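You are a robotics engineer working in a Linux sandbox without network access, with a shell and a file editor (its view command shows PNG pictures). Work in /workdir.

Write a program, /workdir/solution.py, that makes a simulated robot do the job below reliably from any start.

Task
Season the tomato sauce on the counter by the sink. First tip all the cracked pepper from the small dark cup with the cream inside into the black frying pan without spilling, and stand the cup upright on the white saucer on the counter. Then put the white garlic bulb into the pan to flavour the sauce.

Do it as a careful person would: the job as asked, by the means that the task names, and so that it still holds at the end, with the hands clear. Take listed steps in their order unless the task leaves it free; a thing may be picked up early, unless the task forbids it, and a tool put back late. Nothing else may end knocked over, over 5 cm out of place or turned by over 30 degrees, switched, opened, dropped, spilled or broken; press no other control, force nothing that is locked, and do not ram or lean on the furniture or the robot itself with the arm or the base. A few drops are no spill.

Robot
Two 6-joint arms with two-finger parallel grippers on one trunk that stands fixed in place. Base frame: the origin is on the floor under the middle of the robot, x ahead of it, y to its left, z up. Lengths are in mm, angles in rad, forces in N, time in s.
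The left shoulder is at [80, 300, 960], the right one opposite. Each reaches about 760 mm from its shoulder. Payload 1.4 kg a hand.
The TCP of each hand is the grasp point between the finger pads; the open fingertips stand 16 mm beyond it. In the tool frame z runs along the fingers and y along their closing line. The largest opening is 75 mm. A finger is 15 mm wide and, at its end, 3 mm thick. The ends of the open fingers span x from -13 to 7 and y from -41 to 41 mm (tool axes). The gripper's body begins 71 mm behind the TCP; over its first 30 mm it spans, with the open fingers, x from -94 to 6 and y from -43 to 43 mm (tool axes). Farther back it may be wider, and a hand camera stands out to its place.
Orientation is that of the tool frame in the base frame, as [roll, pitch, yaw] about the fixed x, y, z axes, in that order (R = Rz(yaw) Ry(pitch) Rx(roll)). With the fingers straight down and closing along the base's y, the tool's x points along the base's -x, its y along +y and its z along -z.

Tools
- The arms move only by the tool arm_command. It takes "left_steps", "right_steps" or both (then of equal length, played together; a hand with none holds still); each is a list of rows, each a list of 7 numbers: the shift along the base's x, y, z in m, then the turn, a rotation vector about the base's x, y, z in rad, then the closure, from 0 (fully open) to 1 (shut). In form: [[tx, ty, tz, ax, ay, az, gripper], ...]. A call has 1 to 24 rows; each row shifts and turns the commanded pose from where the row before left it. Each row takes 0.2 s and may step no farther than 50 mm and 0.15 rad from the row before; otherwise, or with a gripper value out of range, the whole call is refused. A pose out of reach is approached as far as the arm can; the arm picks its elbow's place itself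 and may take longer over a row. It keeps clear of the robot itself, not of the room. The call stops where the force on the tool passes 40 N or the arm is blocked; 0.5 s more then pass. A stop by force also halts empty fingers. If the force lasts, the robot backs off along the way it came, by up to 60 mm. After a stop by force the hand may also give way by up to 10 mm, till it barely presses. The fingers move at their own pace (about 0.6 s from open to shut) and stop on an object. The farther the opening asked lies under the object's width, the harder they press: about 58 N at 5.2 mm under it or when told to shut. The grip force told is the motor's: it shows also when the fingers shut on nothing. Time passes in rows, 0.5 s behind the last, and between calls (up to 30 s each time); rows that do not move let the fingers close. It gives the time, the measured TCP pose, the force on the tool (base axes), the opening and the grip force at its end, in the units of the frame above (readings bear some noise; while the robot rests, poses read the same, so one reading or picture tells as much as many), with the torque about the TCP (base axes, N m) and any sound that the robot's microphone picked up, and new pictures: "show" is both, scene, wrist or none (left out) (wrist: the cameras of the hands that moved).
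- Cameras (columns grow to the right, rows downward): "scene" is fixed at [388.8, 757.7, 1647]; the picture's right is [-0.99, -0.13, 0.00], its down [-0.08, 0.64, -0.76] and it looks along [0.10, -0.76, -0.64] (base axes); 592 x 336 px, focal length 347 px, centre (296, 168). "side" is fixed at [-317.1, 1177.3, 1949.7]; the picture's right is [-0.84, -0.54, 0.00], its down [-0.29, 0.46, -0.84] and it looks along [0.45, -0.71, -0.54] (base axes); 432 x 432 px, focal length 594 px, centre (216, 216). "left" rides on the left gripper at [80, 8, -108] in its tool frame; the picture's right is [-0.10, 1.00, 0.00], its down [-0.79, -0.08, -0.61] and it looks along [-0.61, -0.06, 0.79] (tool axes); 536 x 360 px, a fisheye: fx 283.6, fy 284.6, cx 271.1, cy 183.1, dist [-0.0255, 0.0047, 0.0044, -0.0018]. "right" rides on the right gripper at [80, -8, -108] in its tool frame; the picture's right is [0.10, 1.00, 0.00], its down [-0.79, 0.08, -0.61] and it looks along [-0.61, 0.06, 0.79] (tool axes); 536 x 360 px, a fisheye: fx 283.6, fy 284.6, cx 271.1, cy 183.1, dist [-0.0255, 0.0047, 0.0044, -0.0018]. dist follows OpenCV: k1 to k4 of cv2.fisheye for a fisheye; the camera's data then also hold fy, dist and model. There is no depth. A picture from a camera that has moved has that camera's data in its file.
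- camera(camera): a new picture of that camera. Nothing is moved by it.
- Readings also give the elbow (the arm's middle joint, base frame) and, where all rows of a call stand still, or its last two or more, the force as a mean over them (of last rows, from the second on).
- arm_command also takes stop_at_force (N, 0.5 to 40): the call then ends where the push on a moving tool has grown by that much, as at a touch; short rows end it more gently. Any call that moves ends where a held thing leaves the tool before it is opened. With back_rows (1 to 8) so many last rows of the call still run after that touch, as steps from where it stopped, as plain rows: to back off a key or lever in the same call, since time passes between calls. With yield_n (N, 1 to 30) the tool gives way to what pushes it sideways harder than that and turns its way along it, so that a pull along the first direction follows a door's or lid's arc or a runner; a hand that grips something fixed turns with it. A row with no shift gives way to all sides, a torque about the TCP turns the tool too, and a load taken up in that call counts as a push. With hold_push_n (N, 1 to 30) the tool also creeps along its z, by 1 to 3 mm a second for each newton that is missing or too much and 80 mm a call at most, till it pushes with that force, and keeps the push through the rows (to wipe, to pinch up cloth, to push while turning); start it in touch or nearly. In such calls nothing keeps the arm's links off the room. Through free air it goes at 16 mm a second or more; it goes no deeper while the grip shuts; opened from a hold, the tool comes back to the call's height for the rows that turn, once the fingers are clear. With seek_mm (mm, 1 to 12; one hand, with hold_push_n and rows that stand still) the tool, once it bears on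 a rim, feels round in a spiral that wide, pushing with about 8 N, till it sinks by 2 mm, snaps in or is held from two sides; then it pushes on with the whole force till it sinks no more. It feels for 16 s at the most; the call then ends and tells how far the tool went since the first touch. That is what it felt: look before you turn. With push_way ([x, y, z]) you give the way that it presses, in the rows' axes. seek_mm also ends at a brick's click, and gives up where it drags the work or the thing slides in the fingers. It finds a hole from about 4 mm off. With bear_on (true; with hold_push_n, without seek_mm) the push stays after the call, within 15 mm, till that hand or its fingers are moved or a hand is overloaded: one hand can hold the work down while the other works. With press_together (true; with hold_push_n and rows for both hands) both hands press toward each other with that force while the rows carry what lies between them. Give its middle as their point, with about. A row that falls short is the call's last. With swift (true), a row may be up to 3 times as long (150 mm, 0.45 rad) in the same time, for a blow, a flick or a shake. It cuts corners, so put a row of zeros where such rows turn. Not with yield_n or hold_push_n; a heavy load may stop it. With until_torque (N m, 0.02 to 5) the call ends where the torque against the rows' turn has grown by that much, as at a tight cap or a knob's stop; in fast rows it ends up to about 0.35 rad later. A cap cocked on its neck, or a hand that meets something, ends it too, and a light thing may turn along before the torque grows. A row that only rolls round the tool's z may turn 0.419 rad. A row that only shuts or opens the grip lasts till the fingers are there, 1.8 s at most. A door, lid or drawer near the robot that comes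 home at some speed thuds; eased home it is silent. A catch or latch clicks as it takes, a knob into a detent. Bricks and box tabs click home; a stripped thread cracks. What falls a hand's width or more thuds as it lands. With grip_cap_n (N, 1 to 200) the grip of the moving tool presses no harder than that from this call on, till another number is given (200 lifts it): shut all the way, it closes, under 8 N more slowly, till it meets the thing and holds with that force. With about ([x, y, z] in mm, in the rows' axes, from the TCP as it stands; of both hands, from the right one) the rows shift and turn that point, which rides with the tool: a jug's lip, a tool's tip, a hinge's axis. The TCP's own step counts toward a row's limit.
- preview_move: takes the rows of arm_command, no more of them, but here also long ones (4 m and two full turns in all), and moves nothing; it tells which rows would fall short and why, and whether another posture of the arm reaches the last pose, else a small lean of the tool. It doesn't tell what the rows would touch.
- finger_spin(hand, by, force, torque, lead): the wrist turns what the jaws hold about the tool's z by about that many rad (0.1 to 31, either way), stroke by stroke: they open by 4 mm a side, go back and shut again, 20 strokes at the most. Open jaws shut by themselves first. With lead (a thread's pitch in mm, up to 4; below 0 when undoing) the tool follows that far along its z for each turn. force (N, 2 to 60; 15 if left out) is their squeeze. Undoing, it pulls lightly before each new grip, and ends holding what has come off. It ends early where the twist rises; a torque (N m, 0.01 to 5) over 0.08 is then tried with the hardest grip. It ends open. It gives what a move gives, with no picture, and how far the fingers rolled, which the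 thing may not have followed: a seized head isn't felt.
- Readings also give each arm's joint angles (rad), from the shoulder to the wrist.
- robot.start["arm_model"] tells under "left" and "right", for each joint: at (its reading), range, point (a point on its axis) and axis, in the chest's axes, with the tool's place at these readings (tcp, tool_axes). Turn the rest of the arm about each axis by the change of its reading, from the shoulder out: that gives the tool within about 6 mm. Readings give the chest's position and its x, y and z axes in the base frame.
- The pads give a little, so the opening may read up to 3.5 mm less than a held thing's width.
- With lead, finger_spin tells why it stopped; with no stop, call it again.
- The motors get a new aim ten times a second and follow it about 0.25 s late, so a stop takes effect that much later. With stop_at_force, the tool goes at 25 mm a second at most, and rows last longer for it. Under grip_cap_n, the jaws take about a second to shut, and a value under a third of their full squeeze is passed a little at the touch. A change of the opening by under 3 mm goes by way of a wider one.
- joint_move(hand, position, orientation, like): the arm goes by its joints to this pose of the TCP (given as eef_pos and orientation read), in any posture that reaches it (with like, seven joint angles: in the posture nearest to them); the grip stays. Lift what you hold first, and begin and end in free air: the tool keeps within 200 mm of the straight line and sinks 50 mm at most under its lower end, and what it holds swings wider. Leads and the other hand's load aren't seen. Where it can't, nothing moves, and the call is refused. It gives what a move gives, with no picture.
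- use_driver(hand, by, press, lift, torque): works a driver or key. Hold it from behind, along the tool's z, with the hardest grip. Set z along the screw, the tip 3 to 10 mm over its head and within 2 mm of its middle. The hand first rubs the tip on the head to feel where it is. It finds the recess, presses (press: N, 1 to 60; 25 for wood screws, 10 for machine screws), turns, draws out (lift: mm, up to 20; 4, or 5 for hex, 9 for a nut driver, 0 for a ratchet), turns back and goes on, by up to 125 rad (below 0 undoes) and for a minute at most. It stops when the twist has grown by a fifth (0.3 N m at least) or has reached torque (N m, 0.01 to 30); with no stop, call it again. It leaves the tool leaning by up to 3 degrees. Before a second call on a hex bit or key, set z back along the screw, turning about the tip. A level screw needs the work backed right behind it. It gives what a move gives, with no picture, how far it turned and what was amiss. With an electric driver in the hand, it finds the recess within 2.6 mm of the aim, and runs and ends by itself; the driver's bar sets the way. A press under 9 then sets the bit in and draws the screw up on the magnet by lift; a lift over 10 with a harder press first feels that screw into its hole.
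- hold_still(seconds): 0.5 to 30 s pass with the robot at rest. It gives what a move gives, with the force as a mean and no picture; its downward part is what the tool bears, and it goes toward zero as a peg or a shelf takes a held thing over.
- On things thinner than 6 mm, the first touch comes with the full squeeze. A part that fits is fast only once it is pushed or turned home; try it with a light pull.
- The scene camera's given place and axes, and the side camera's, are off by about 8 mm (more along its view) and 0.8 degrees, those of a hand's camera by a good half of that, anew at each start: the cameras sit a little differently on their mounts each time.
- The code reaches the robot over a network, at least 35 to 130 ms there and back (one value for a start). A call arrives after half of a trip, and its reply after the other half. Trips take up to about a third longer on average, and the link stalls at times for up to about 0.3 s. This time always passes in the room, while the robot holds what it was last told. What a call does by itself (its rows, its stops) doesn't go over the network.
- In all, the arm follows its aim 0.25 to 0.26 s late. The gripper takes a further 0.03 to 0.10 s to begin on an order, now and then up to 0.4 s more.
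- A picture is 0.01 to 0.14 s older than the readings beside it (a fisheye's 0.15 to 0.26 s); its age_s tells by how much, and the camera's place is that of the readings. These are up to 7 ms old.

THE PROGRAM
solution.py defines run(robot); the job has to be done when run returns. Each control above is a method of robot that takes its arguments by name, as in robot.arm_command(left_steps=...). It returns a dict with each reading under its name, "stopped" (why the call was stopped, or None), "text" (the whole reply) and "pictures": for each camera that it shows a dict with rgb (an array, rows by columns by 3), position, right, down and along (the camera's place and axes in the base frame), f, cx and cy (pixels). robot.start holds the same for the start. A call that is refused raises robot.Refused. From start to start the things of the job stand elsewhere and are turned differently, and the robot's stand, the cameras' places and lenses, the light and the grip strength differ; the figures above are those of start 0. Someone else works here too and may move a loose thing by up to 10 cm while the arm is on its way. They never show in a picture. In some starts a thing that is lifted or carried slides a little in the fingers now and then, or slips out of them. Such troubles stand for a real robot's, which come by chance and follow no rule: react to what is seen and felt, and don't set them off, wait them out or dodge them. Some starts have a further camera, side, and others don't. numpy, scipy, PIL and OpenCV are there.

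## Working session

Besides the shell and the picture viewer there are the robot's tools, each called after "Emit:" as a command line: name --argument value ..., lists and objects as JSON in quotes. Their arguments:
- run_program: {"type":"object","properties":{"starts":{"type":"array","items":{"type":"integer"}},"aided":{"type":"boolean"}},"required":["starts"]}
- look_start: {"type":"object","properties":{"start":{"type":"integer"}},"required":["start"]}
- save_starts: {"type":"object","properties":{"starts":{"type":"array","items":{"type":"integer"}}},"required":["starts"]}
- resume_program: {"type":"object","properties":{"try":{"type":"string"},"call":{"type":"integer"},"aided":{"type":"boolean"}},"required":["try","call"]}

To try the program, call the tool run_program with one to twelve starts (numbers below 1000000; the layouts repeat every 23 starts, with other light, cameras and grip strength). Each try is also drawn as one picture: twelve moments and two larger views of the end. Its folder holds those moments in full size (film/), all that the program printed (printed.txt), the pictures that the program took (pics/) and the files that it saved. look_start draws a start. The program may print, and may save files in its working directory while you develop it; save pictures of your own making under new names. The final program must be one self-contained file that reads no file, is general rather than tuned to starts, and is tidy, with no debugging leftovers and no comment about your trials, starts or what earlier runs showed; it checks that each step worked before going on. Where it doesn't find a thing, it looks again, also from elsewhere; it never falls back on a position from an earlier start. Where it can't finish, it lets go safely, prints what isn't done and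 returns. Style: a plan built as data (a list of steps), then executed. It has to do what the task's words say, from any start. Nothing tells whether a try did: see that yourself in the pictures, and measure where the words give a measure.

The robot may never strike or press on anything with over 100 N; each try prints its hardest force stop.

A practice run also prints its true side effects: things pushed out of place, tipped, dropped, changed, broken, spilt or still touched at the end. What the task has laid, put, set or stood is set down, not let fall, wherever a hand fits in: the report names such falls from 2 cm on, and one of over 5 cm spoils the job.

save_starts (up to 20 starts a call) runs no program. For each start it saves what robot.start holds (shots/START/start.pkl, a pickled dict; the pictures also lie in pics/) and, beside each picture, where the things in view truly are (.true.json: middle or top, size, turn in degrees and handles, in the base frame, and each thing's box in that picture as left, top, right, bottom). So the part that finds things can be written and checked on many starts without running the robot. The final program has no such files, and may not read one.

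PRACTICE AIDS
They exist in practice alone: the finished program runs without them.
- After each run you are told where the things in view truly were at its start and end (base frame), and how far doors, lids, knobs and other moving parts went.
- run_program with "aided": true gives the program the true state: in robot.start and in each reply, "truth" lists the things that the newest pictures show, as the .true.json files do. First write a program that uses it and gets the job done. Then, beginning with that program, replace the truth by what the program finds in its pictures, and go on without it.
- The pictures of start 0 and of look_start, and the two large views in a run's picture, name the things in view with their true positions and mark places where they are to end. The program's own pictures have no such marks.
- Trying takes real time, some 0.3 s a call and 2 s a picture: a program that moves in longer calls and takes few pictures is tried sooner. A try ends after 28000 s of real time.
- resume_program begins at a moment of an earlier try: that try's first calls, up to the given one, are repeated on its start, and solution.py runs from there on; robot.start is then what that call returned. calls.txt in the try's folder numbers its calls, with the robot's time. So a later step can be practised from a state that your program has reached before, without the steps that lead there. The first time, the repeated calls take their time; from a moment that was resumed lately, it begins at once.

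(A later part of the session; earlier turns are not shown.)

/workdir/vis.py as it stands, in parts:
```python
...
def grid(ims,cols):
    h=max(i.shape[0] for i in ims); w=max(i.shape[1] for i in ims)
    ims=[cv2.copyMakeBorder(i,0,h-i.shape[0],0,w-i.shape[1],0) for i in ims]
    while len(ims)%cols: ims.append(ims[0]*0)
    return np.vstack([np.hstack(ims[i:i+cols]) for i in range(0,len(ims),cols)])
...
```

Emit:
run_program --starts '[125,126,127,128,129,130,131,132,133,134,135,136]'

```text
start 125: the program ran to its end; ended at 165 s after 107 calls; force stops 0; side effects: none; picture: runs/014_start125/film.png
truly, at the start (base frame, mm): pepper cup middle [538.0, 214.0, 895.0], turned -87.0 degrees; frying pan middle [554.0, -170.0, 928.0], turned -35.0 degrees; saucer middle [374.0, 170.0, 882.0], turned -90.0 degrees; garlic bulb middle [434.0, -310.0, 896.0], turned -90.0 degrees; sponge middle [650.0, 280.0, 886.0]; dishwasher program dial middle [303.0, -50.0, 757.0], turned to 0.0 degrees (shut 0.0, open 240.0)
truly, at the end (base frame, mm): pepper cup middle [379.0, 173.0, 909.0], turned -95.0 degrees; frying pan middle [554.0, -170.0, 928.0], turned -35.0 degrees; saucer middle [374.0, 170.0, 882.0], turned -90.0 degrees; garlic bulb middle [434.0, -310.0, 896.0], turned -90.0 degrees; dishwasher program dial middle [303.0, -50.0, 757.0], turned to 0.0 degrees (shut 0.0, open 240.0); sponge middle [650.0, 280.0, 886.0]; lower oven mode dial middle [284.0, -629.0, 989.0], turned to 0.0 degrees (shut 0.0, open 270.0)
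truly, parts that move: dishwasher program dial turns from 0 (shut) to 240 (open) degrees: 0 at the start, 0 to 0 on the way, 0 at the end; dish soap pump slides from 0 (shut) to 13 (open) mm: -0 at the start, -0 to -0 on the way, -0 at the end; dishwasher power button slides from 0 (shut) to 2 (open) mm: -0 at the start, -0 to -0 on the way, -0 at the end; dishwasher start button slides from 0 (shut) to 2 (open) mm: -0 at the start, -0 to -0 on the way, -0 at the end; lower oven mode dial turns from 0 (shut) to 270 (open) degrees: 0 at the start, 0 to 0 on the way, 0 at the end
Could not pick up the garlic: the garlic is not seen where it was expected.
Could not pick up the garlic: the garlic is not seen where it was expected.
Could not pick up the garlic: the garlic is not seen where it was expected.
Could not pick up the garlic: the garlic is not seen where it was expected.
Could not pick up the garlic: the garlic is not seen where it was expected.
Could not pick up the garlic: the garlic is not seen where it was expected.
Could not pick up the garlic: the garlic is not seen where it was expected.
Could not pick up the garlic: the garlic is not seen where it was expected.
Done: the pepper is in the pan.
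Done: the cup stands on the saucer.
NOT done: the garlic is in the pan.

start 126: the program ran to its end; ended at 93 s after 60 calls; force stops 0; side effects: none; picture: runs/014_start126/film.png
truly, at the start (base frame, mm): pepper cup middle [660.0, 283.0, 895.0], turned -90.0 degrees; frying pan middle [690.0, -7.0, 928.0], turned -35.0 degrees; saucer middle [510.0, 333.0, 882.0], turned -90.0 degrees; garlic bulb middle [580.0, -164.0, 896.0], turned -90.0 degrees; dishwasher start button middle [412.0, -230.0, 751.0], slid to -0.0 (shut 0.0, open 2.0); dishwasher power button middle [412.0, 110.0, 751.0], slid to -0.0 (shut 0.0, open 2.0); dishwasher program dial middle [403.0, 50.0, 757.0], turned to 0.0 degrees (shut 0.0, open 240.0); sponge middle [750.0, 380.0, 886.0]
truly, at the end (base frame, mm): pepper cup middle [506.0, 334.0, 909.0], turned -90.0 degrees; frying pan middle [690.0, -7.0, 928.0], turned -35.0 degrees; saucer middle [510.0, 333.0, 882.0], turned -90.0 degrees; garlic bulb middle [543.0, 32.0, 908.0], turned -106.0 degrees; lower oven mode dial middle [384.0, -529.0, 989.0], turned to 0.0 degrees (shut 0.0, open 270.0); dishwasher start button middle [412.0, -230.0, 751.0], slid to -0.0 (shut 0.0, open 2.0); dishwasher power button middle [412.0, 110.0, 751.0], slid to -0.0 (shut 0.0, open 2.0); dishwasher program dial middle [403.0, 50.0, 757.0], turned to 0.0 degrees (shut 0.0, open 240.0)
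truly, parts that move: dishwasher start button slides from 0 (shut) to 2 (open) mm: -0 at the start, -0 to -0 on the way, -0 at the end; dishwasher power button slides from 0 (shut) to 2 (open) mm: -0 at the start, -0 to -0 on the way, -0 at the end; dishwasher program dial turns from 0 (shut) to 240 (open) degrees: 0 at the start, 0 to 0 on the way, 0 at the end; lower oven mode dial turns from 0 (shut) to 270 (open) degrees: 0 at the start, 0 to 0 on the way, 0 at the end; dish soap pump slides from 0 (shut) to 13 (open) mm: -0 at the start, -0 to -0 on the way, -0 at the end; dishwasher door turns from 0 (shut) to 88 (open) degrees: -0 at the start, -0 to -0 on the way, -0 at the end
Done: the pepper is in the pan.
Done: the cup stands on the saucer.
Done: the garlic is in the pan.

start 127: the program ran to its end; ended at 96 s after 62 calls; force stops 0; side effects: none; picture: runs/014_start127/film.png
truly, at the start (base frame, mm): pepper cup middle [679.0, 93.0, 895.0], turned 90.0 degrees; frying pan middle [640.0, -245.0, 928.0], turned -35.0 degrees; saucer middle [448.0, 227.0, 882.0], turned 103.0 degrees; garlic bulb middle [520.0, -385.0, 896.0], turned -90.0 degrees; dishwasher start button middle [362.0, -380.0, 751.0], slid to -0.0 (shut 0.0, open 2.0); dishwasher program dial middle [353.0, -100.0, 757.0], turned to 0.0 degrees (shut 0.0, open 240.0); dishwasher power button middle [362.0, -40.0, 751.0], slid to -0.0 (shut 0.0, open 2.0); sponge middle [700.0, 230.0, 886.0]
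truly, at the end (base frame, mm): pepper cup middle [446.0, 227.0, 909.0], turned 95.0 degrees; frying pan middle [640.0, -245.0, 928.0], turned -35.0 degrees; saucer middle [448.0, 227.0, 882.0], turned 103.0 degrees; garlic bulb middle [509.0, -181.0, 909.0], turned -98.0 degrees; dishwasher program dial middle [353.0, -100.0, 757.0], turned to 0.0 degrees (shut 0.0, open 240.0); dishwasher start button middle [362.0, -380.0, 751.0], slid to -0.0 (shut 0.0, open 2.0); dishwasher power button middle [362.0, -40.0, 751.0], slid to -0.0 (shut 0.0, open 2.0); sponge middle [700.0, 230.0, 886.0]
truly, parts that move: dishwasher start button slides from 0 (shut) to 2 (open) mm: -0 at the start, -0 to -0 on the way, -0 at the end; dishwasher program dial turns from 0 (shut) to 240 (open) degrees: 0 at the start, 0 to 0 on the way, 0 at the end; dishwasher power button slides from 0 (shut) to 2 (open) mm: -0 at the start, -0 to -0 on the way, -0 at the end; dish soap pump slides from 0 (shut) to 13 (open) mm: -0 at the start, -0 to -0 on the way, -0 at the end; dishwasher door turns from 0 (shut) to 88 (open) degrees: -0 at the start, -0 to -0 on the way, -0 at the end
Done: the pepper is in the pan.
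Done: the cup stands on the saucer.
Done: the garlic is in the pan.

start 128: the program ran to its end; ended at 98 s after 62 calls; force stops 0; side effects: none; picture: runs/014_start128/film.png
truly, at the start (base frame, mm): pepper cup middle [699.0, 225.0, 895.0], turned 7.0 degrees; frying pan middle [653.0, -120.0, 928.0], turned -35.0 degrees; saucer middle [465.0, 335.0, 882.0], turned 79.0 degrees; garlic bulb middle [533.0, -260.0, 896.0], turned -90.0 degrees; dishwasher start button middle [312.0, -280.0, 751.0], slid to -0.0 (shut 0.0, open 2.0); lower oven mode dial middle [284.0, -579.0, 989.0], turned to 0.0 degrees (shut 0.0, open 270.0)
truly, at the end (base frame, mm): pepper cup middle [466.0, 335.0, 909.0], turned 26.0 degrees; frying pan middle [653.0, -120.0, 928.0], turned -35.0 degrees; saucer middle [465.0, 335.0, 882.0], turned 79.0 degrees; garlic bulb middle [508.0, -67.0, 908.0], turned 5.0 degrees; lower oven mode dial middle [284.0, -579.0, 989.0], turned to 0.0 degrees (shut 0.0, open 270.0); sponge middle [650.0, 330.0, 886.0]; dishwasher program dial middle [303.0, 0.0, 757.0], turned to 0.0 degrees (shut 0.0, open 240.0)
truly, parts that move: dishwasher start button slides from 0 (shut) to 2 (open) mm: -0 at the start, -0 to -0 on the way, -0 at the end; lower oven mode dial turns from 0 (shut) to 270 (open) degrees: 0 at the start, 0 to 0 on the way, 0 at the end; dishwasher power button slides from 0 (shut) to 2 (open) mm: -0 at the start, -0 to -0 on the way, -0 at the end; dishwasher program dial turns from 0 (shut) to 240 (open) degrees: 0 at the start, 0 to 0 on the way, 0 at the end; dish soap pump slides from 0 (shut) to 13 (open) mm: -0 at the start, -0 to -0 on the way, -0 at the end
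Done: the pepper is in the pan.
Done: the cup stands on the saucer.
Done: the garlic is in the pan.

start 129: the program ran to its end; ended at 99 s after 62 calls; force stops 0; side effects: none; picture: runs/014_start129/film.png
truly, at the start (base frame, mm): pepper cup middle [592.0, 295.0, 895.0], turned 6.0 degrees; frying pan middle [596.0, -70.0, 928.0], turned -35.0 degrees; saucer middle [416.0, 270.0, 882.0], turned -90.0 degrees; garlic bulb middle [476.0, -210.0, 896.0], turned -90.0 degrees; dishwasher start button middle [362.0, -230.0, 751.0], slid to -0.0 (shut 0.0, open 2.0); dishwasher power button middle [362.0, 110.0, 751.0], slid to -0.0 (shut 0.0, open 2.0); dishwasher program dial middle [353.0, 50.0, 757.0], turned to 0.0 degrees (shut 0.0, open 240.0); lower oven mode dial middle [334.0, -529.0, 989.0], turned to 0.0 degrees (shut 0.0, open 270.0); sponge middle [700.0, 380.0, 886.0]
truly, at the end (base frame, mm): pepper cup middle [418.0, 272.0, 909.0], turned 6.0 degrees; frying pan middle [596.0, -70.0, 928.0], turned -35.0 degrees; saucer middle [416.0, 270.0, 882.0], turned -90.0 degrees; garlic bulb middle [465.0, -13.0, 910.0], turned 47.0 degrees; lower oven mode dial middle [334.0, -529.0, 989.0], turned to 0.0 degrees (shut 0.0, open 270.0); dishwasher start button middle [362.0, -230.0, 751.0], slid to -0.0 (shut 0.0, open 2.0); dishwasher power button middle [362.0, 110.0, 751.0], slid to -0.0 (shut 0.0, open 2.0); dishwasher program dial middle [353.0, 50.0, 757.0], turned to 0.0 degrees (shut 0.0, open 240.0); sponge middle [700.0, 380.0, 886.0]
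truly, parts that move: dishwasher start button slides from 0 (shut) to 2 (open) mm: -0 at the start, -0 to -0 on the way, -0 at the end; dishwasher power button slides from 0 (shut) to 2 (open) mm: -0 at the start, -0 to -0 on the way, -0 at the end; dishwasher program dial turns from 0 (shut) to 240 (open) degrees: 0 at the start, 0 to 0 on the way, 0 at the end; lower oven mode dial turns from 0 (shut) to 270 (open) degrees: 0 at the start, 0 to 0 on the way, 0 at the end; dish soap pump slides from 0 (shut) to 13 (open) mm: -0 at the start, -0 to -0 on the way, -0 at the end; dishwasher door turns from 0 (shut) to 88 (open) degrees: -0 at the start, -0 to -0 on the way, -0 at the end
Done: the pepper is in the pan.
Done: the cup stands on the saucer.
Done: the garlic is in the pan.

start 130: the program ran to its end; ended at 98 s after 61 calls; force stops 0; side effects: none; picture: runs/014_start130/film.png
truly, at the start (base frame, mm): pepper cup middle [560.0, 235.0, 895.0], turned 61.0 degrees; frying pan middle [585.0, -120.0, 928.0], turned -35.0 degrees; saucer middle [405.0, 220.0, 882.0], turned -90.0 degrees; garlic bulb middle [465.0, -260.0, 896.0], turned -90.0 degrees; dishwasher start button middle [362.0, -280.0, 751.0], slid to -0.0 (shut 0.0, open 2.0); dishwasher program dial middle [353.0, 0.0, 757.0], turned to 0.0 degrees (shut 0.0, open 240.0); dishwasher power button middle [362.0, 60.0, 751.0], slid to -0.0 (shut 0.0, open 2.0); sponge middle [700.0, 330.0, 886.0]
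truly, at the end (base frame, mm): pepper cup middle [400.0, 230.0, 909.0], turned 57.0 degrees; frying pan middle [585.0, -120.0, 928.0], turned -35.0 degrees; saucer middle [405.0, 220.0, 882.0], turned -90.0 degrees; garlic bulb middle [451.0, -76.0, 908.0], turned -88.0 degrees; dishwasher start button middle [362.0, -280.0, 751.0], slid to -0.0 (shut 0.0, open 2.0); dishwasher power button middle [362.0, 60.0, 751.0], slid to -0.0 (shut 0.0, open 2.0); dishwasher program dial middle [353.0, 0.0, 757.0], turned to 0.0 degrees (shut 0.0, open 240.0); sponge middle [700.0, 330.0, 886.0]
truly, parts that move: dishwasher start button slides from 0 (shut) to 2 (open) mm: -0 at the start, -0 to -0 on the way, -0 at the end; dishwasher program dial turns from 0 (shut) to 240 (open) degrees: 0 at the start, 0 to 0 on the way, 0 at the end; dishwasher power button slides from 0 (shut) to 2 (open) mm: -0 at the start, -0 to -0 on the way, -0 at the end; lower oven mode dial turns from 0 (shut) to 270 (open) degrees: 0 at the start, 0 to 0 on the way, 0 at the end; dish soap pump slides from 0 (shut) to 13 (open) mm: -0 at the start, -0 to -0 on the way, -0 at the end; dishwasher door turns from 0 (shut) to 88 (open) degrees: -0 at the start, -0 to -0 on the way, -0 at the end
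Done: the pepper is in the pan.
Done: the cup stands on the saucer.
Done: the garlic is in the pan.

start 131: the program ran to its end; ended at 95 s after 57 calls; force stops 0; side effects: none; picture: runs/014_start131/film.png
truly, at the start (base frame, mm): pepper cup middle [629.0, 120.0, 895.0], turned -90.0 degrees; frying pan middle [659.0, -170.0, 928.0], turned -35.0 degrees; saucer middle [538.0, 288.0, 882.0], turned -91.0 degrees; garlic bulb middle [539.0, -310.0, 896.0], turned -90.0 degrees; dishwasher start button middle [412.0, -330.0, 751.0], slid to -0.0 (shut 0.0, open 2.0); dishwasher program dial middle [403.0, -50.0, 757.0], turned to 0.0 degrees (shut 0.0, open 240.0); dishwasher power button middle [412.0, 10.0, 751.0], slid to -0.0 (shut 0.0, open 2.0); sponge middle [750.0, 280.0, 886.0]
truly, at the end (base frame, mm): pepper cup middle [538.0, 286.0, 909.0], turned -68.0 degrees; frying pan middle [659.0, -170.0, 928.0], turned -35.0 degrees; saucer middle [538.0, 288.0, 882.0], turned -92.0 degrees; garlic bulb middle [526.0, -105.0, 909.0], turned 9.0 degrees; dishwasher start button middle [412.0, -330.0, 751.0], slid to -0.0 (shut 0.0, open 2.0); dishwasher program dial middle [403.0, -50.0, 757.0], turned to 0.0 degrees (shut 0.0, open 240.0); dishwasher power button middle [412.0, 10.0, 751.0], slid to -0.0 (shut 0.0, open 2.0)
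truly, parts that move: dishwasher start button slides from 0 (shut) to 2 (open) mm: -0 at the start, -0 to -0 on the way, -0 at the end; dishwasher program dial turns from 0 (shut) to 240 (open) degrees: 0 at the start, 0 to 0 on the way, 0 at the end; dishwasher power button slides from 0 (shut) to 2 (open) mm: -0 at the start, -0 to -0 on the way, -0 at the end; dish soap pump slides from 0 (shut) to 13 (open) mm: -0 at the start, -0 to -0 on the way, -0 at the end
Done: the pepper is in the pan.
Done: the cup stands on the saucer.
Done: the garlic is in the pan.

start 132: the program ran to its end; ended at 115 s after 71 calls; force stops 0; side effects: none; picture: runs/014_start132/film.png
truly, at the start (base frame, mm): pepper cup middle [682.0, 70.0, 895.0], turned -90.0 degrees; frying pan middle [712.0, -220.0, 928.0], turned -35.0 degrees; saucer middle [462.0, 219.0, 882.0], turned -121.0 degrees; garlic bulb middle [592.0, -360.0, 896.0], turned -90.0 degrees; dishwasher start button middle [362.0, -380.0, 751.0], slid to -0.0 (shut 0.0, open 2.0); dishwasher program dial middle [353.0, -100.0, 757.0], turned to 0.0 degrees (shut 0.0, open 240.0); dishwasher power button middle [362.0, -40.0, 751.0], slid to -0.0 (shut 0.0, open 2.0); lower oven mode dial middle [334.0, -679.0, 989.0], turned to 0.0 degrees (shut 0.0, open 270.0); sponge middle [700.0, 230.0, 886.0]
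truly, at the end (base frame, mm): pepper cup middle [460.0, 220.0, 909.0], turned -90.0 degrees; frying pan middle [712.0, -220.0, 928.0], turned -35.0 degrees; saucer middle [462.0, 219.0, 882.0], turned -121.0 degrees; garlic bulb middle [576.0, -158.0, 908.0], turned -90.0 degrees; dishwasher program dial middle [353.0, -100.0, 757.0], turned to 0.0 degrees (shut 0.0, open 240.0); dishwasher start button middle [362.0, -380.0, 751.0], slid to -0.0 (shut 0.0, open 2.0); dishwasher power button middle [362.0, -40.0, 751.0], slid to -0.0 (shut 0.0, open 2.0); sponge middle [700.0, 230.0, 886.0]
truly, parts that move: dishwasher start button slides from 0 (shut) to 2 (open) mm: -0 at the start, -0 to -0 on the way, -0 at the end; dishwasher program dial turns from 0 (shut) to 240 (open) degrees: 0 at the start, 0 to 0 on the way, 0 at the end; dishwasher power button slides from 0 (shut) to 2 (open) mm: -0 at the start, -0 to -0 on the way, -0 at the end; lower oven mode dial turns from 0 (shut) to 270 (open) degrees: 0 at the start, 0 to 0 on the way, 0 at the end; dish soap pump slides from 0 (shut) to 13 (open) mm: -0 at the start, -0 to -0 on the way, -0 at the end
Could not pick up the garlic: the right arm was stopped: stopped in row 3 (right hand): the held thing left the tool; the commanded pose is now the measured one.
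Done: the pepper is in the pan.
Done: the cup stands on the saucer.
Done: the garlic is in the pan.

start 133: the program ran to its end; ended at 96 s after 60 calls; force stops 0; side effects: none; picture: runs/014_start133/film.png
truly, at the start (base frame, mm): pepper cup middle [628.0, 221.0, 895.0], turned 62.0 degrees; frying pan middle [640.0, -148.0, 928.0], turned -35.0 degrees; saucer middle [460.0, 192.0, 882.0], turned -90.0 degrees; garlic bulb middle [520.0, -288.0, 896.0], turned -90.0 degrees; dishwasher start button middle [362.0, -280.0, 751.0], slid to -0.0 (shut 0.0, open 2.0); dishwasher power button middle [362.0, 60.0, 751.0], slid to -0.0 (shut 0.0, open 2.0); lower oven mode dial middle [334.0, -579.0, 989.0], turned to 0.0 degrees (shut 0.0, open 270.0); dishwasher program dial middle [353.0, 0.0, 757.0], turned to 0.0 degrees (shut 0.0, open 240.0); sponge middle [700.0, 330.0, 886.0]
truly, at the end (base frame, mm): pepper cup middle [462.0, 193.0, 909.0], turned 66.0 degrees; frying pan middle [640.0, -148.0, 928.0], turned -35.0 degrees; saucer middle [460.0, 192.0, 882.0], turned -90.0 degrees; garlic bulb middle [494.0, -99.0, 908.0], turned 9.0 degrees; dishwasher start button middle [362.0, -280.0, 751.0], slid to -0.0 (shut 0.0, open 2.0); lower oven mode dial middle [334.0, -579.0, 989.0], turned to 0.0 degrees (shut 0.0, open 270.0); dishwasher power button middle [362.0, 60.0, 751.0], slid to -0.0 (shut 0.0, open 2.0); dishwasher program dial middle [353.0, 0.0, 757.0], turned to 0.0 degrees (shut 0.0, open 240.0); sponge middle [700.0, 330.0, 886.0]
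truly, parts that move: dishwasher start button slides from 0 (shut) to 2 (open) mm: -0 at the start, -0 to -0 on the way, -0 at the end; dishwasher power button slides from 0 (shut) to 2 (open) mm: -0 at the start, -0 to -0 on the way, -0 at the end; lower oven mode dial turns from 0 (shut) to 270 (open) degrees: 0 at the start, 0 to 0 on the way, 0 at the end; dishwasher program dial turns from 0 (shut) to 240 (open) degrees: 0 at the start, 0 to 0 on the way, 0 at the end; dish soap pump slides from 0 (shut) to 13 (open) mm: -0 at the start, -0 to -0 on the way, -0 at the end
Done: the pepper is in the pan.
Done: the cup stands on the saucer.
Done: the garlic is in the pan.

start 134: the program ran to its end; ended at 101 s after 64 calls; force stops 0; side effects: none; picture: runs/014_start134/film.png
truly, at the start (base frame, mm): pepper cup middle [634.0, 178.0, 895.0], turned 165.0 degrees; frying pan middle [630.0, -170.0, 928.0], turned -35.0 degrees; saucer middle [450.0, 170.0, 882.0], turned -90.0 degrees; garlic bulb middle [510.0, -310.0, 896.0], turned -90.0 degrees; dishwasher start button middle [412.0, -330.0, 751.0], slid to -0.0 (shut 0.0, open 2.0); dishwasher program dial middle [403.0, -50.0, 757.0], turned to 0.0 degrees (shut 0.0, open 240.0); dishwasher power button middle [412.0, 10.0, 751.0], slid to -0.0 (shut 0.0, open 2.0); sponge middle [750.0, 280.0, 886.0]
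truly, at the end (base frame, mm): pepper cup middle [446.0, 178.0, 909.0], turned 136.0 degrees; frying pan middle [630.0, -170.0, 928.0], turned -35.0 degrees; saucer middle [450.0, 170.0, 882.0], turned -90.0 degrees; garlic bulb middle [488.0, -124.0, 908.0], turned 10.0 degrees; dishwasher start button middle [412.0, -330.0, 751.0], slid to -0.0 (shut 0.0, open 2.0); dishwasher program dial middle [403.0, -50.0, 757.0], turned to 0.0 degrees (shut 0.0, open 240.0); dishwasher power button middle [412.0, 10.0, 751.0], slid to -0.0 (shut 0.0, open 2.0); lower oven mode dial middle [384.0, -629.0, 989.0], turned to 0.0 degrees (shut 0.0, open 270.0)
truly, parts that move: dishwasher start button slides from 0 (shut) to 2 (open) mm: -0 at the start, -0 to -0 on the way, -0 at the end; dishwasher program dial turns from 0 (shut) to 240 (open) degrees: 0 at the start, 0 to 0 on the way, 0 at the end; dishwasher power button slides from 0 (shut) to 2 (open) mm: -0 at the start, -0 to -0 on the way, -0 at the end; dish soap pump slides from 0 (shut) to 13 (open) mm: -0 at the start, -0 to -0 on the way, -0 at the end; lower oven mode dial turns from 0 (shut) to 270 (open) degrees: 0 at the start, 0 to 0 on the way, 0 at the end; dishwasher door turns from 0 (shut) to 88 (open) degrees: -0 at the start, -0 to -0 on the way, -0 at the end
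Done: the pepper is in the pan.
Done: the cup stands on the saucer.
Done: the garlic is in the pan.

start 135: the program ran to its end; ended at 187 s after 126 calls; force stops 0; side effects: none; picture: runs/014_start135/film.png
truly, at the start (base frame, mm): pepper cup middle [578.0, 170.0, 895.0], turned -90.0 degrees; frying pan middle [608.0, -120.0, 928.0], turned -35.0 degrees; saucer middle [457.0, 350.0, 882.0], turned -41.0 degrees; garlic bulb middle [488.0, -260.0, 896.0], turned -90.0 degrees; dishwasher start button middle [362.0, -280.0, 751.0], slid to -0.0 (shut 0.0, open 2.0); dishwasher power button middle [362.0, 60.0, 751.0], slid to -0.0 (shut 0.0, open 2.0); lower oven mode dial middle [334.0, -579.0, 989.0], turned to 0.0 degrees (shut 0.0, open 270.0); dishwasher program dial middle [353.0, 0.0, 757.0], turned to 0.0 degrees (shut 0.0, open 240.0); sponge middle [700.0, 330.0, 886.0]
truly, at the end (base frame, mm): pepper cup middle [459.0, 349.0, 909.0], turned -71.0 degrees; frying pan middle [608.0, -120.0, 928.0], turned -35.0 degrees; saucer middle [457.0, 350.0, 882.0], turned -41.0 degrees; garlic bulb middle [488.0, -260.0, 896.0], turned -90.0 degrees; dishwasher start button middle [362.0, -280.0, 751.0], slid to -0.0 (shut 0.0, open 2.0); lower oven mode dial middle [334.0, -579.0, 989.0], turned to 0.0 degrees (shut 0.0, open 270.0); dishwasher power button middle [362.0, 60.0, 751.0], slid to -0.0 (shut 0.0, open 2.0); dishwasher program dial middle [353.0, 0.0, 757.0], turned to 0.0 degrees (shut 0.0, open 240.0); sponge middle [700.0, 330.0, 886.0]
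truly, parts that move: dishwasher start button slides from 0 (shut) to 2 (open) mm: -0 at the start, -0 to -0 on the way, -0 at the end; dishwasher power button slides from 0 (shut) to 2 (open) mm: -0 at the start, -0 to -0 on the way, -0 at the end; lower oven mode dial turns from 0 (shut) to 270 (open) degrees: 0 at the start, 0 to 0 on the way, 0 at the end; dishwasher program dial turns from 0 (shut) to 240 (open) degrees: 0 at the start, 0 to 0 on the way, 0 at the end; dish soap pump slides from 0 (shut) to 13 (open) mm: -0 at the start, -0 to -0 on the way, -0 at the end
Could not pick up the garlic: the garlic is not seen twice in one place.
Could not pick up the garlic: the garlic is not seen twice in one place.
Could not pick up the garlic: the garlic is not seen twice in one place.
Could not pick up the garlic: the garlic is not seen twice in one place.
Could not pick up the garlic: the garlic is not seen twice in one place.
Could not pick up the garlic: the garlic is not seen twice in one place.
Could not pick up the garlic: the garlic is not seen twice in one place.
Could not pick up the garlic: the garlic is not seen twice in one place.
Done: the pepper is in the pan.
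Done: the cup stands on the saucer.
NOT done: the garlic is in the pan.

start 136: the program ran to its end; ended at 97 s after 62 calls; force stops 0; side effects: none; picture: runs/014_start136/film.png
truly, at the start (base frame, mm): pepper cup middle [720.0, 170.0, 895.0], turned -90.0 degrees; frying pan middle [750.0, -120.0, 928.0], turned -35.0 degrees; saucer middle [479.0, 311.0, 882.0], turned -77.0 degrees; garlic bulb middle [630.0, -260.0, 896.0], turned -90.0 degrees; dishwasher start button middle [412.0, -280.0, 751.0], slid to -0.0 (shut 0.0, open 2.0); dishwasher power button middle [412.0, 60.0, 751.0], slid to -0.0 (shut 0.0, open 2.0); lower oven mode dial middle [384.0, -579.0, 989.0], turned to 0.0 degrees (shut 0.0, open 270.0); dishwasher program dial middle [403.0, 0.0, 757.0], turned to 0.0 degrees (shut 0.0, open 240.0); sponge middle [750.0, 330.0, 886.0]
truly, at the end (base frame, mm): pepper cup middle [475.0, 313.0, 909.0], turned -81.0 degrees; frying pan middle [750.0, -120.0, 928.0], turned -35.0 degrees; saucer middle [479.0, 311.0, 882.0], turned -77.0 degrees; garlic bulb middle [597.0, -67.0, 906.0], turned -61.0 degrees; dishwasher start button middle [412.0, -280.0, 751.0], slid to -0.0 (shut 0.0, open 2.0); lower oven mode dial middle [384.0, -579.0, 989.0], turned to 0.0 degrees (shut 0.0, open 270.0); dishwasher power button middle [412.0, 60.0, 751.0], slid to -0.0 (shut 0.0, open 2.0); dishwasher program dial middle [403.0, 0.0, 757.0], turned to 0.0 degrees (shut 0.0, open 240.0)
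truly, parts that move: dishwasher start button slides from 0 (shut) to 2 (open) mm: -0 at the start, -0 to -0 on the way, -0 at the end; dishwasher power button slides from 0 (shut) to 2 (open) mm: -0 at the start, -0 to -0 on the way, -0 at the end; lower oven mode dial turns from 0 (shut) to 270 (open) degrees: 0 at the start, 0 to 0 on the way, 0 at the end; dishwasher program dial turns from 0 (shut) to 240 (open) degrees: 0 at the start, 0 to 0 on the way, 0 at the end; dish soap pump slides from 0 (shut) to 13 (open) mm: -0 at the start, -0 to -0 on the way, -0 at the end
Done: the pepper is in the pan.
Done: the cup stands on the saucer.
Done: the garlic is in the pan.
```

```bash
cd /workdir && ls runs/014_start125/pics | tr '\n' ' '; echo; ls runs/014_start135/pics | tr '\n' ' '; echo; cat pick.py; cat dbg.py; cat src/z_dev.py; sed -n 40,70p runs/014_start125/calls.txt | cut -c1-200
```

```text
000_left.json 000_left.png 000_right.json 000_right.png 000_scene.json 000_scene.png 000_side.json 000_side.png 002_left.json 002_left.png 005_right.json 005_right.png 007_left.json 007_left.png 012_left.json 012_left.png 016_left.json 016_left.png 017_right.json 017_right.png 021_right.json 021_right.png 029_left.json 029_left.png 032_left.json 032_left.png 042_left.json 042_left.png 045_right.json 045_right.png 047_right.json 047_right.png 050_right.json 050_right.png 052_right.json 052_right.png 056_right.json 056_right.png 060_right.json 060_right.png 062_right.json 062_right.png 065_right.json 065_right.png 068_right.json 068_right.png 072_right.json 072_right.png 075_right.json 075_right.png 078_right.json 078_right.png 082_right.json 082_right.png 086_right.json 086_right.png 090_right.json 090_right.png 092_right.json 092_right.png 094_right.json 094_right.png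 097_right.json 097_right.png 100_right.json 100_right.png 104_right.json 104_right.png 106_right.json 106_right.png 109_right.json 109_right.png 112_right.json 112_right.png 116_right.json 116_right.png 118_right.json 118_right.png 122_right.json 122_right.png 125_right.json 125_right.png 129_right.json 129_right.png 
000_left.json 000_left.png 000_right.json 000_right.png 000_scene.json 000_scene.png 000_side.json 000_side.png 003_left.json 003_left.png 007_right.json 007_right.png 009_left.json 009_left.png 015_left.json 015_left.png 018_left.json 018_left.png 019_right.json 019_right.png 023_right.json 023_right.png 031_left.json 031_left.png 034_left.json 034_left.png 046_left.json 046_left.png 048_right.json 048_right.png 051_right.json 051_right.png 053_right.json 053_right.png 056_right.json 056_right.png 058_right.json 058_right.png 062_right.json 062_right.png 064_right.json 064_right.png 067_right.json 067_right.png 069_right.json 069_right.png 072_right.json 072_right.png 075_right.json 075_right.png 078_right.json 078_right.png 080_right.json 080_right.png 083_right.json 083_right.png 085_right.json 085_right.png 089_right.json 089_right.png 091_right.json 091_right.png 094_right.json 094_right.png 096_right.json 096_right.png 098_right.json 098_right.png 102_right.json 102_right.png 104_right.json 104_right.png 107_right.json 107_right.png 109_right.json 109_right.png 111_right.json 111_right.png 115_right.json 115_right.png 117_right.json 117_right.png 120_right.json 120_right.png 122_right.json 122_right.png 124_right.json 124_right.png 128_right.json 128_right.png 130_right.json 130_right.png 132_right.json 132_right.png 135_right.json 135_right.png 137_right.json 137_right.png 140_right.json 140_right.png 143_right.json 143_right.png 145_right.json 145_right.png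 147_right.json 147_right.png 149_right.json 149_right.png 
import sys,pickle,cv2,numpy as np
from vis import grid
# pick.py scale cols run:idx[:x0,y0,x1,y1] ...
sc=float(sys.argv[1]); cols=int(sys.argv[2]); L={}; ims=[]
for a in sys.argv[3:]:
    f=a.split(':'); 
    if f[0] not in L: L[f[0]]=pickle.load(open(f'runs/{f[0]}/log.pkl','rb'))
    for i in f[1].split(','):
      for c,p in L[f[0]][int(i)]['pictures'].items():
        im=p['rgb'][...,::-1]
        if len(f)>2: x0,y0,x1,y1=eval(f[2]); im=im[y0:y1,x0:x1]
        im=cv2.resize(im,None,fx=sc,fy=sc,interpolation=cv2.INTER_CUBIC); cv2.putText(im,f'{f[0]} {i} {c}',(5,16),0,0.5,(0,255,255),1); ims.append(im)
cv2.imwrite('v/a.png',grid(ims,cols))
from ev import *
want=[a.split('/') for a in sys.argv[2:]]; ims=[]
for d in hand_pics('runs/'+sys.argv[1]):
    for k,name in want:
        if d['id'][2:3]+'_'+d['id'][9:]==k:
            v=view(d); L=LOOKS[name]; F=[fit_outline(v,L,c) for c in candidates(v,L)]
            print(k,name,*[f"{(f[0][:3]-d['P'][name]).astype(int)}{(f[0][3:]*57).astype(int)}{f[1]:.2f}" for f in F if f[1]>0.42 or apart(f[0],d['P'][name])<55])
            im=d['pic']['rgb'][...,::-1].copy(); im[v.clear==0,0]|=64
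            for f in F:
                if f[1]>0.42 or apart(f[0],d['P'][name])<55:
                    w=v.tilted(f[0][3:])
                    for u in w.project(L.outline(f[0][:3],w.eye,circle(40))): cv2.circle(im,tuple(u.round().astype(int)),1,(0,255,0),-1)
            cv2.putText(im,k+name,(5,256),0,0.6,(0,255,255),2); ims.append(cv2.resize(im[:270],None,fx=.85,fy=.85))
cv2.imwrite('v/a.png',grid(ims,4))


import pickle
class Spy:
    def __init__(s,robot):
        s.r=robot; s.start=robot.start; s.Refused=robot.Refused; s.log=[robot.start]; s.step=''
    def arm_command(s,**k):
        r=s.r.arm_command(**k); s.log.append(dict(r,args=k,step=s.step)); return r
    def camera(s,**k):
        r=s.r.camera(**k); s.log.append(dict(r,args=k,step=s.step,seen={})); return r
def _named(step):
    def act(job,*a):
        job.robot.step=step.action.__name__
        if OVERHEAD and job.robot.step=='pick_cup' and job.places['cup'][0]<600 and not job.picked_at:
            job.robot.step='overhead'; c=job.places['cup']; h=job.left.heading_to(c)
            job.left.go(at_height(c,131.0)+15*ahead(h),tool_axes(h,0.15),rest=2); job.view(job.left); job.robot.step='pick_cup'
        step.action(job,*a)
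    return step._replace(action=act)
PLAN=[_named(s) for s in PLAN]
_run=run
def run(robot):
    spy=Spy(robot); G=globals()
    def logged(name,f):
        def g(*a):
            r=f(*a); last=next(l for l in spy.log[::-1] if 'seen' in l)
            last['seen'][a[1] if name=='find' else name]=r if r is None else tuple(r) if name=='find_hold' else r[0] if name=='find' else r; return r
        return g
    old={n:G[n] for n in('find','find_hold','find_sponge','find_wall','pepper_share')}
    for n,f in old.items(): G[n]=logged(n,f)
    NEIGHBOURS.update(cup=('sponge',find_sponge),garlic=('wall',find_wall))
    try: _run(spy)
    finally: G.update(old); pickle.dump(spy.log,open('log.pkl','wb'))
40 65.5 s camera
41 68.4 s arm_command
42 68.5 s camera
43 71.0 s arm_command
44 73.3 s arm_command
45 73.4 s camera
46 75.0 s arm_command
47 77.3 s arm_command
48 77.4 s camera
49 80.3 s arm_command
50 80.4 s camera
51 83.2 s arm_command
52 83.3 s camera
53 85.9 s arm_command
54 88.2 s arm_command
55 88.3 s camera
56 90.0 s arm_command
57 92.0 s arm_command
58 92.1 s camera
59 95.1 s arm_command
60 95.2 s camera
61 97.8 s arm_command
62 100.1 s arm_command
63 100.2 s camera
64 101.8 s arm_command
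65 103.8 s arm_command
66 103.9 s camera
67 106.6 s arm_command
68 108.9 s arm_command
69 109.0 s camera
70 110.6 s arm_command
```

View /workdir/runs/014_start125/film.png

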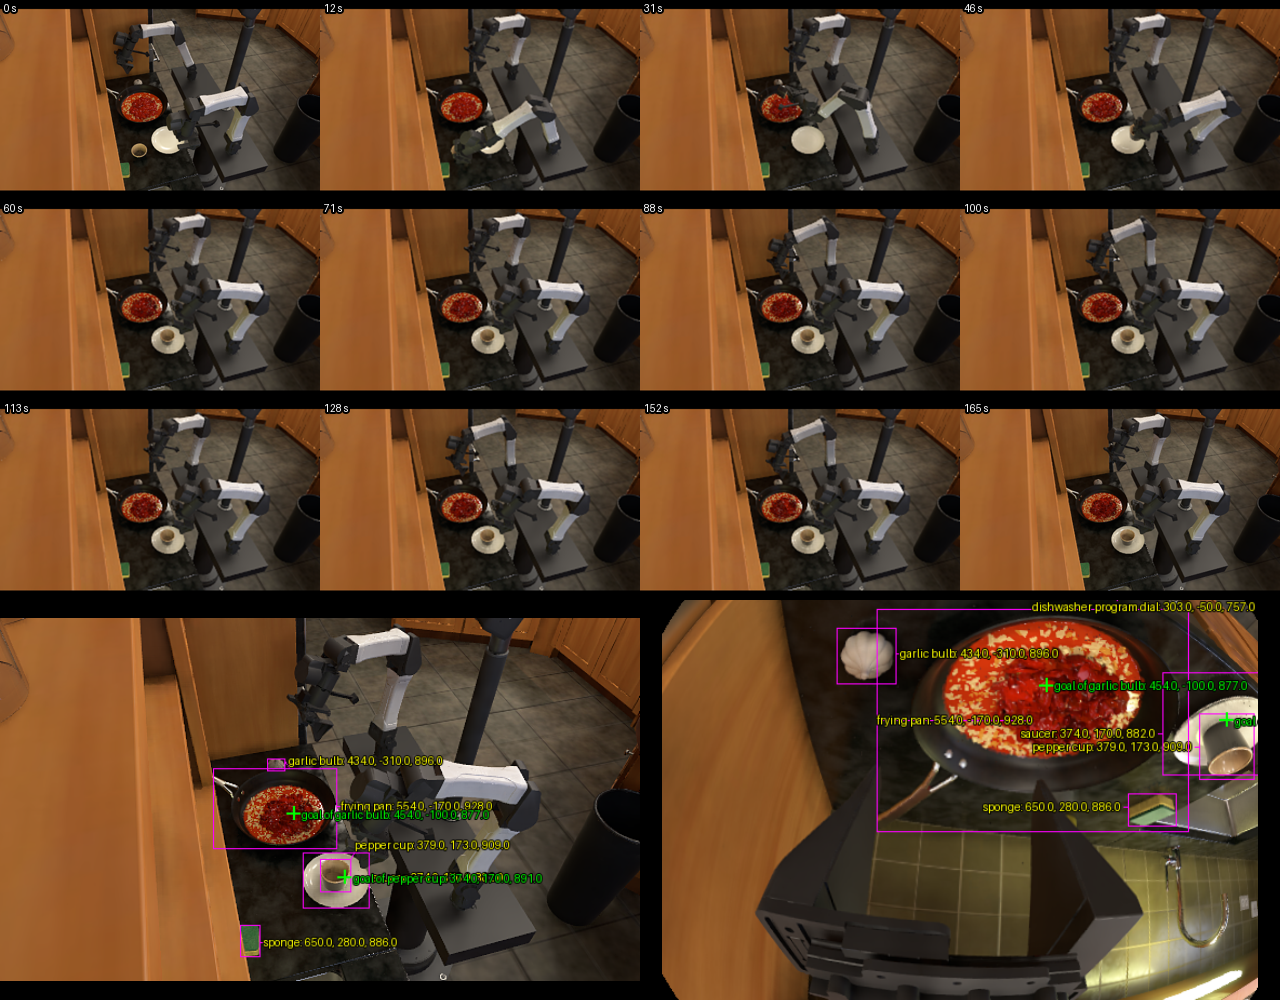

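```bash
cd /workdir && cat ev.py; cat runs/014_start125/pics/050_right.json; cat > png.py <<'E'
import sys,cv2,numpy as np
from vis import grid
sc=float(sys.argv[1]); cols=int(sys.argv[2]); ims=[]
for a in sys.argv[3:]:
    f=a.split(':')
    for i in f[1].split(','):
        import glob
        for p in glob.glob(f'runs/{f[0]}/pics/{int(i):03d}_*.png'):
            im=cv2.imread(p)
            if len(f)>2: x0,y0,x1,y1=eval(f[2]); im=im[y0:y1,x0:x1]
            im=cv2.resize(im,None,fx=sc,fy=sc,interpolation=cv2.INTER_CUBIC); cv2.putText(im,f'{f[0]} {i}',(5,16),0,0.5,(0,255,255),1); ims.append(im)
cv2.imwrite('v/a.png',grid(ims,cols))
E
python png.py 0.85 3 014_start125:45,47,50,52,56,60 014_start135:48,51,53,56,58,62
```

```text
import sys,time,numpy as np,cv2
exec(open('src/a_head.py').read()+open('src/c_see.py').read())
from data import *
from vis import grid
np.set_printoptions(precision=0,suppress=True,linewidth=200)
def view(d):
    v=View(d['pic'],d['tcp']); solids=finger_solids(d['gap'])
    if d['cam']=='left' and d['gap']<20:
        h=find_hold(v,d['tcp'],d['axes'],Hold(d['axes'].T@(13*UP)+[0,-34,0],d['axes'].T@UP))
        if h is not None: solids.append(cup_solid(h))
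    for s in solids: v.hide(d['tcp']+s@d['axes'].T)
    if d['cam']=='right' and 45<d['gap']<65: v.hide(garlic_outline(d['tcp'],v.eye,circle(16)))
    return v
WANT={'surveyl0':'cup saucer','surveyr0':'garlic pan','pick_cupl0':'cup','stand_cupl0':'saucer','stand_cupl1':'saucer','stand_cupl2':'cup saucer','stand_cupl3':'cup saucer','stand_cupl4':'cup saucer',
 'pick_garlicr0':'garlic pan','pick_garlicr1':'garlic','add_garlicr0':'pan','pick_garlicr5':'garlic','add_garlicr3':'garlic'}
def one(d):
    names=[k for k in d['seen'] if k in LOOKS] if d['seen'] is not None else WANT.get(d['kind'],'').split(); out=[]
    if not names: return out
    v=view(d); kind=d['step'].replace('survey','locate')
    if d['tcp'][2]>1055: kind='pour' if kind=='pour' else 'locate'
    elif kind=='stand_cup': kind='check_cup' if d['gap']>25 else 'beside' if d['tcp'][2]>1005 else 'over'
    for name in names:
        t=time.time(); L=LOOKS[name]; F=[fit_outline(v,L,c) for c in candidates(v,L)]; t=time.time()-t
        P=d['P']; ok=lambda c: name!='garlic' or all(apart(c,P[o])>LOOKS[o].radius for o in('cup','saucer'))
        good=max([f for f in F if apart(f[0],P[name])<55],key=lambda f:f[1],default=None); bad=max([f for f in F if apart(f[0],P[name])>=55 and ok(f[0])],key=lambda f:f[1],default=None)
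        out.append((kind,name,d['id'][2:3]+'_'+d['id'][9:],good and np.r_[good[0][:3]-P[name],good[0][3:]*57],good[1] if good else 0,bad[1] if bad else 0,t))
        if good and good[1]>L.share:
            v=v.tilted(good[0][3:])
            if name=='cup': v.hide(cup_solid(Hold(good[0][:3],UP)))
    return out
if __name__=='__main__':
  from multiprocessing import Pool
  cv2.setNumThreads(1)
  O=[o for r in Pool().map(one,list(hand_pics('runs/'+sys.argv[1]))) for o in r]
  for k in sorted({o[:2] for o in O}):
    Q=[o for o in O if o[:2]==k]; th=LOOKS[k[1]].share; e=np.array([o[3] for o in Q if o[4]>th]); sh=np.array([o[4] for o in Q])
    print(*k,len(Q),'m',e.mean(0),'sd',e.std(0),'max',abs(e).max(0)[:3],'share',100*np.percentile(sh,[10,50]),'WEAK',[f'{o[2]}={o[4]:.2f}' for o in Q if o[4]<th+.08][:6],'FP',[f'{o[2]}={o[5]:.2f}' for o in Q if o[5]>th-.03][:6])
  print(np.mean([o[6] for o in O]))
{"position": [197.4, -221.3, 1142.0], "right": [-0.1045, 0.9946, -0.0018], "down": [0.6007, 0.0645, 0.7968], "along": [0.7926, 0.0821, -0.6042], "f": 283.6, "cx": 271.1, "cy": 183.1, "fy": 284.6, "dist": [-0.0255, 0.0047, 0.0044, -0.0018], "model": "fisheye", "age_s": 0.225}
```

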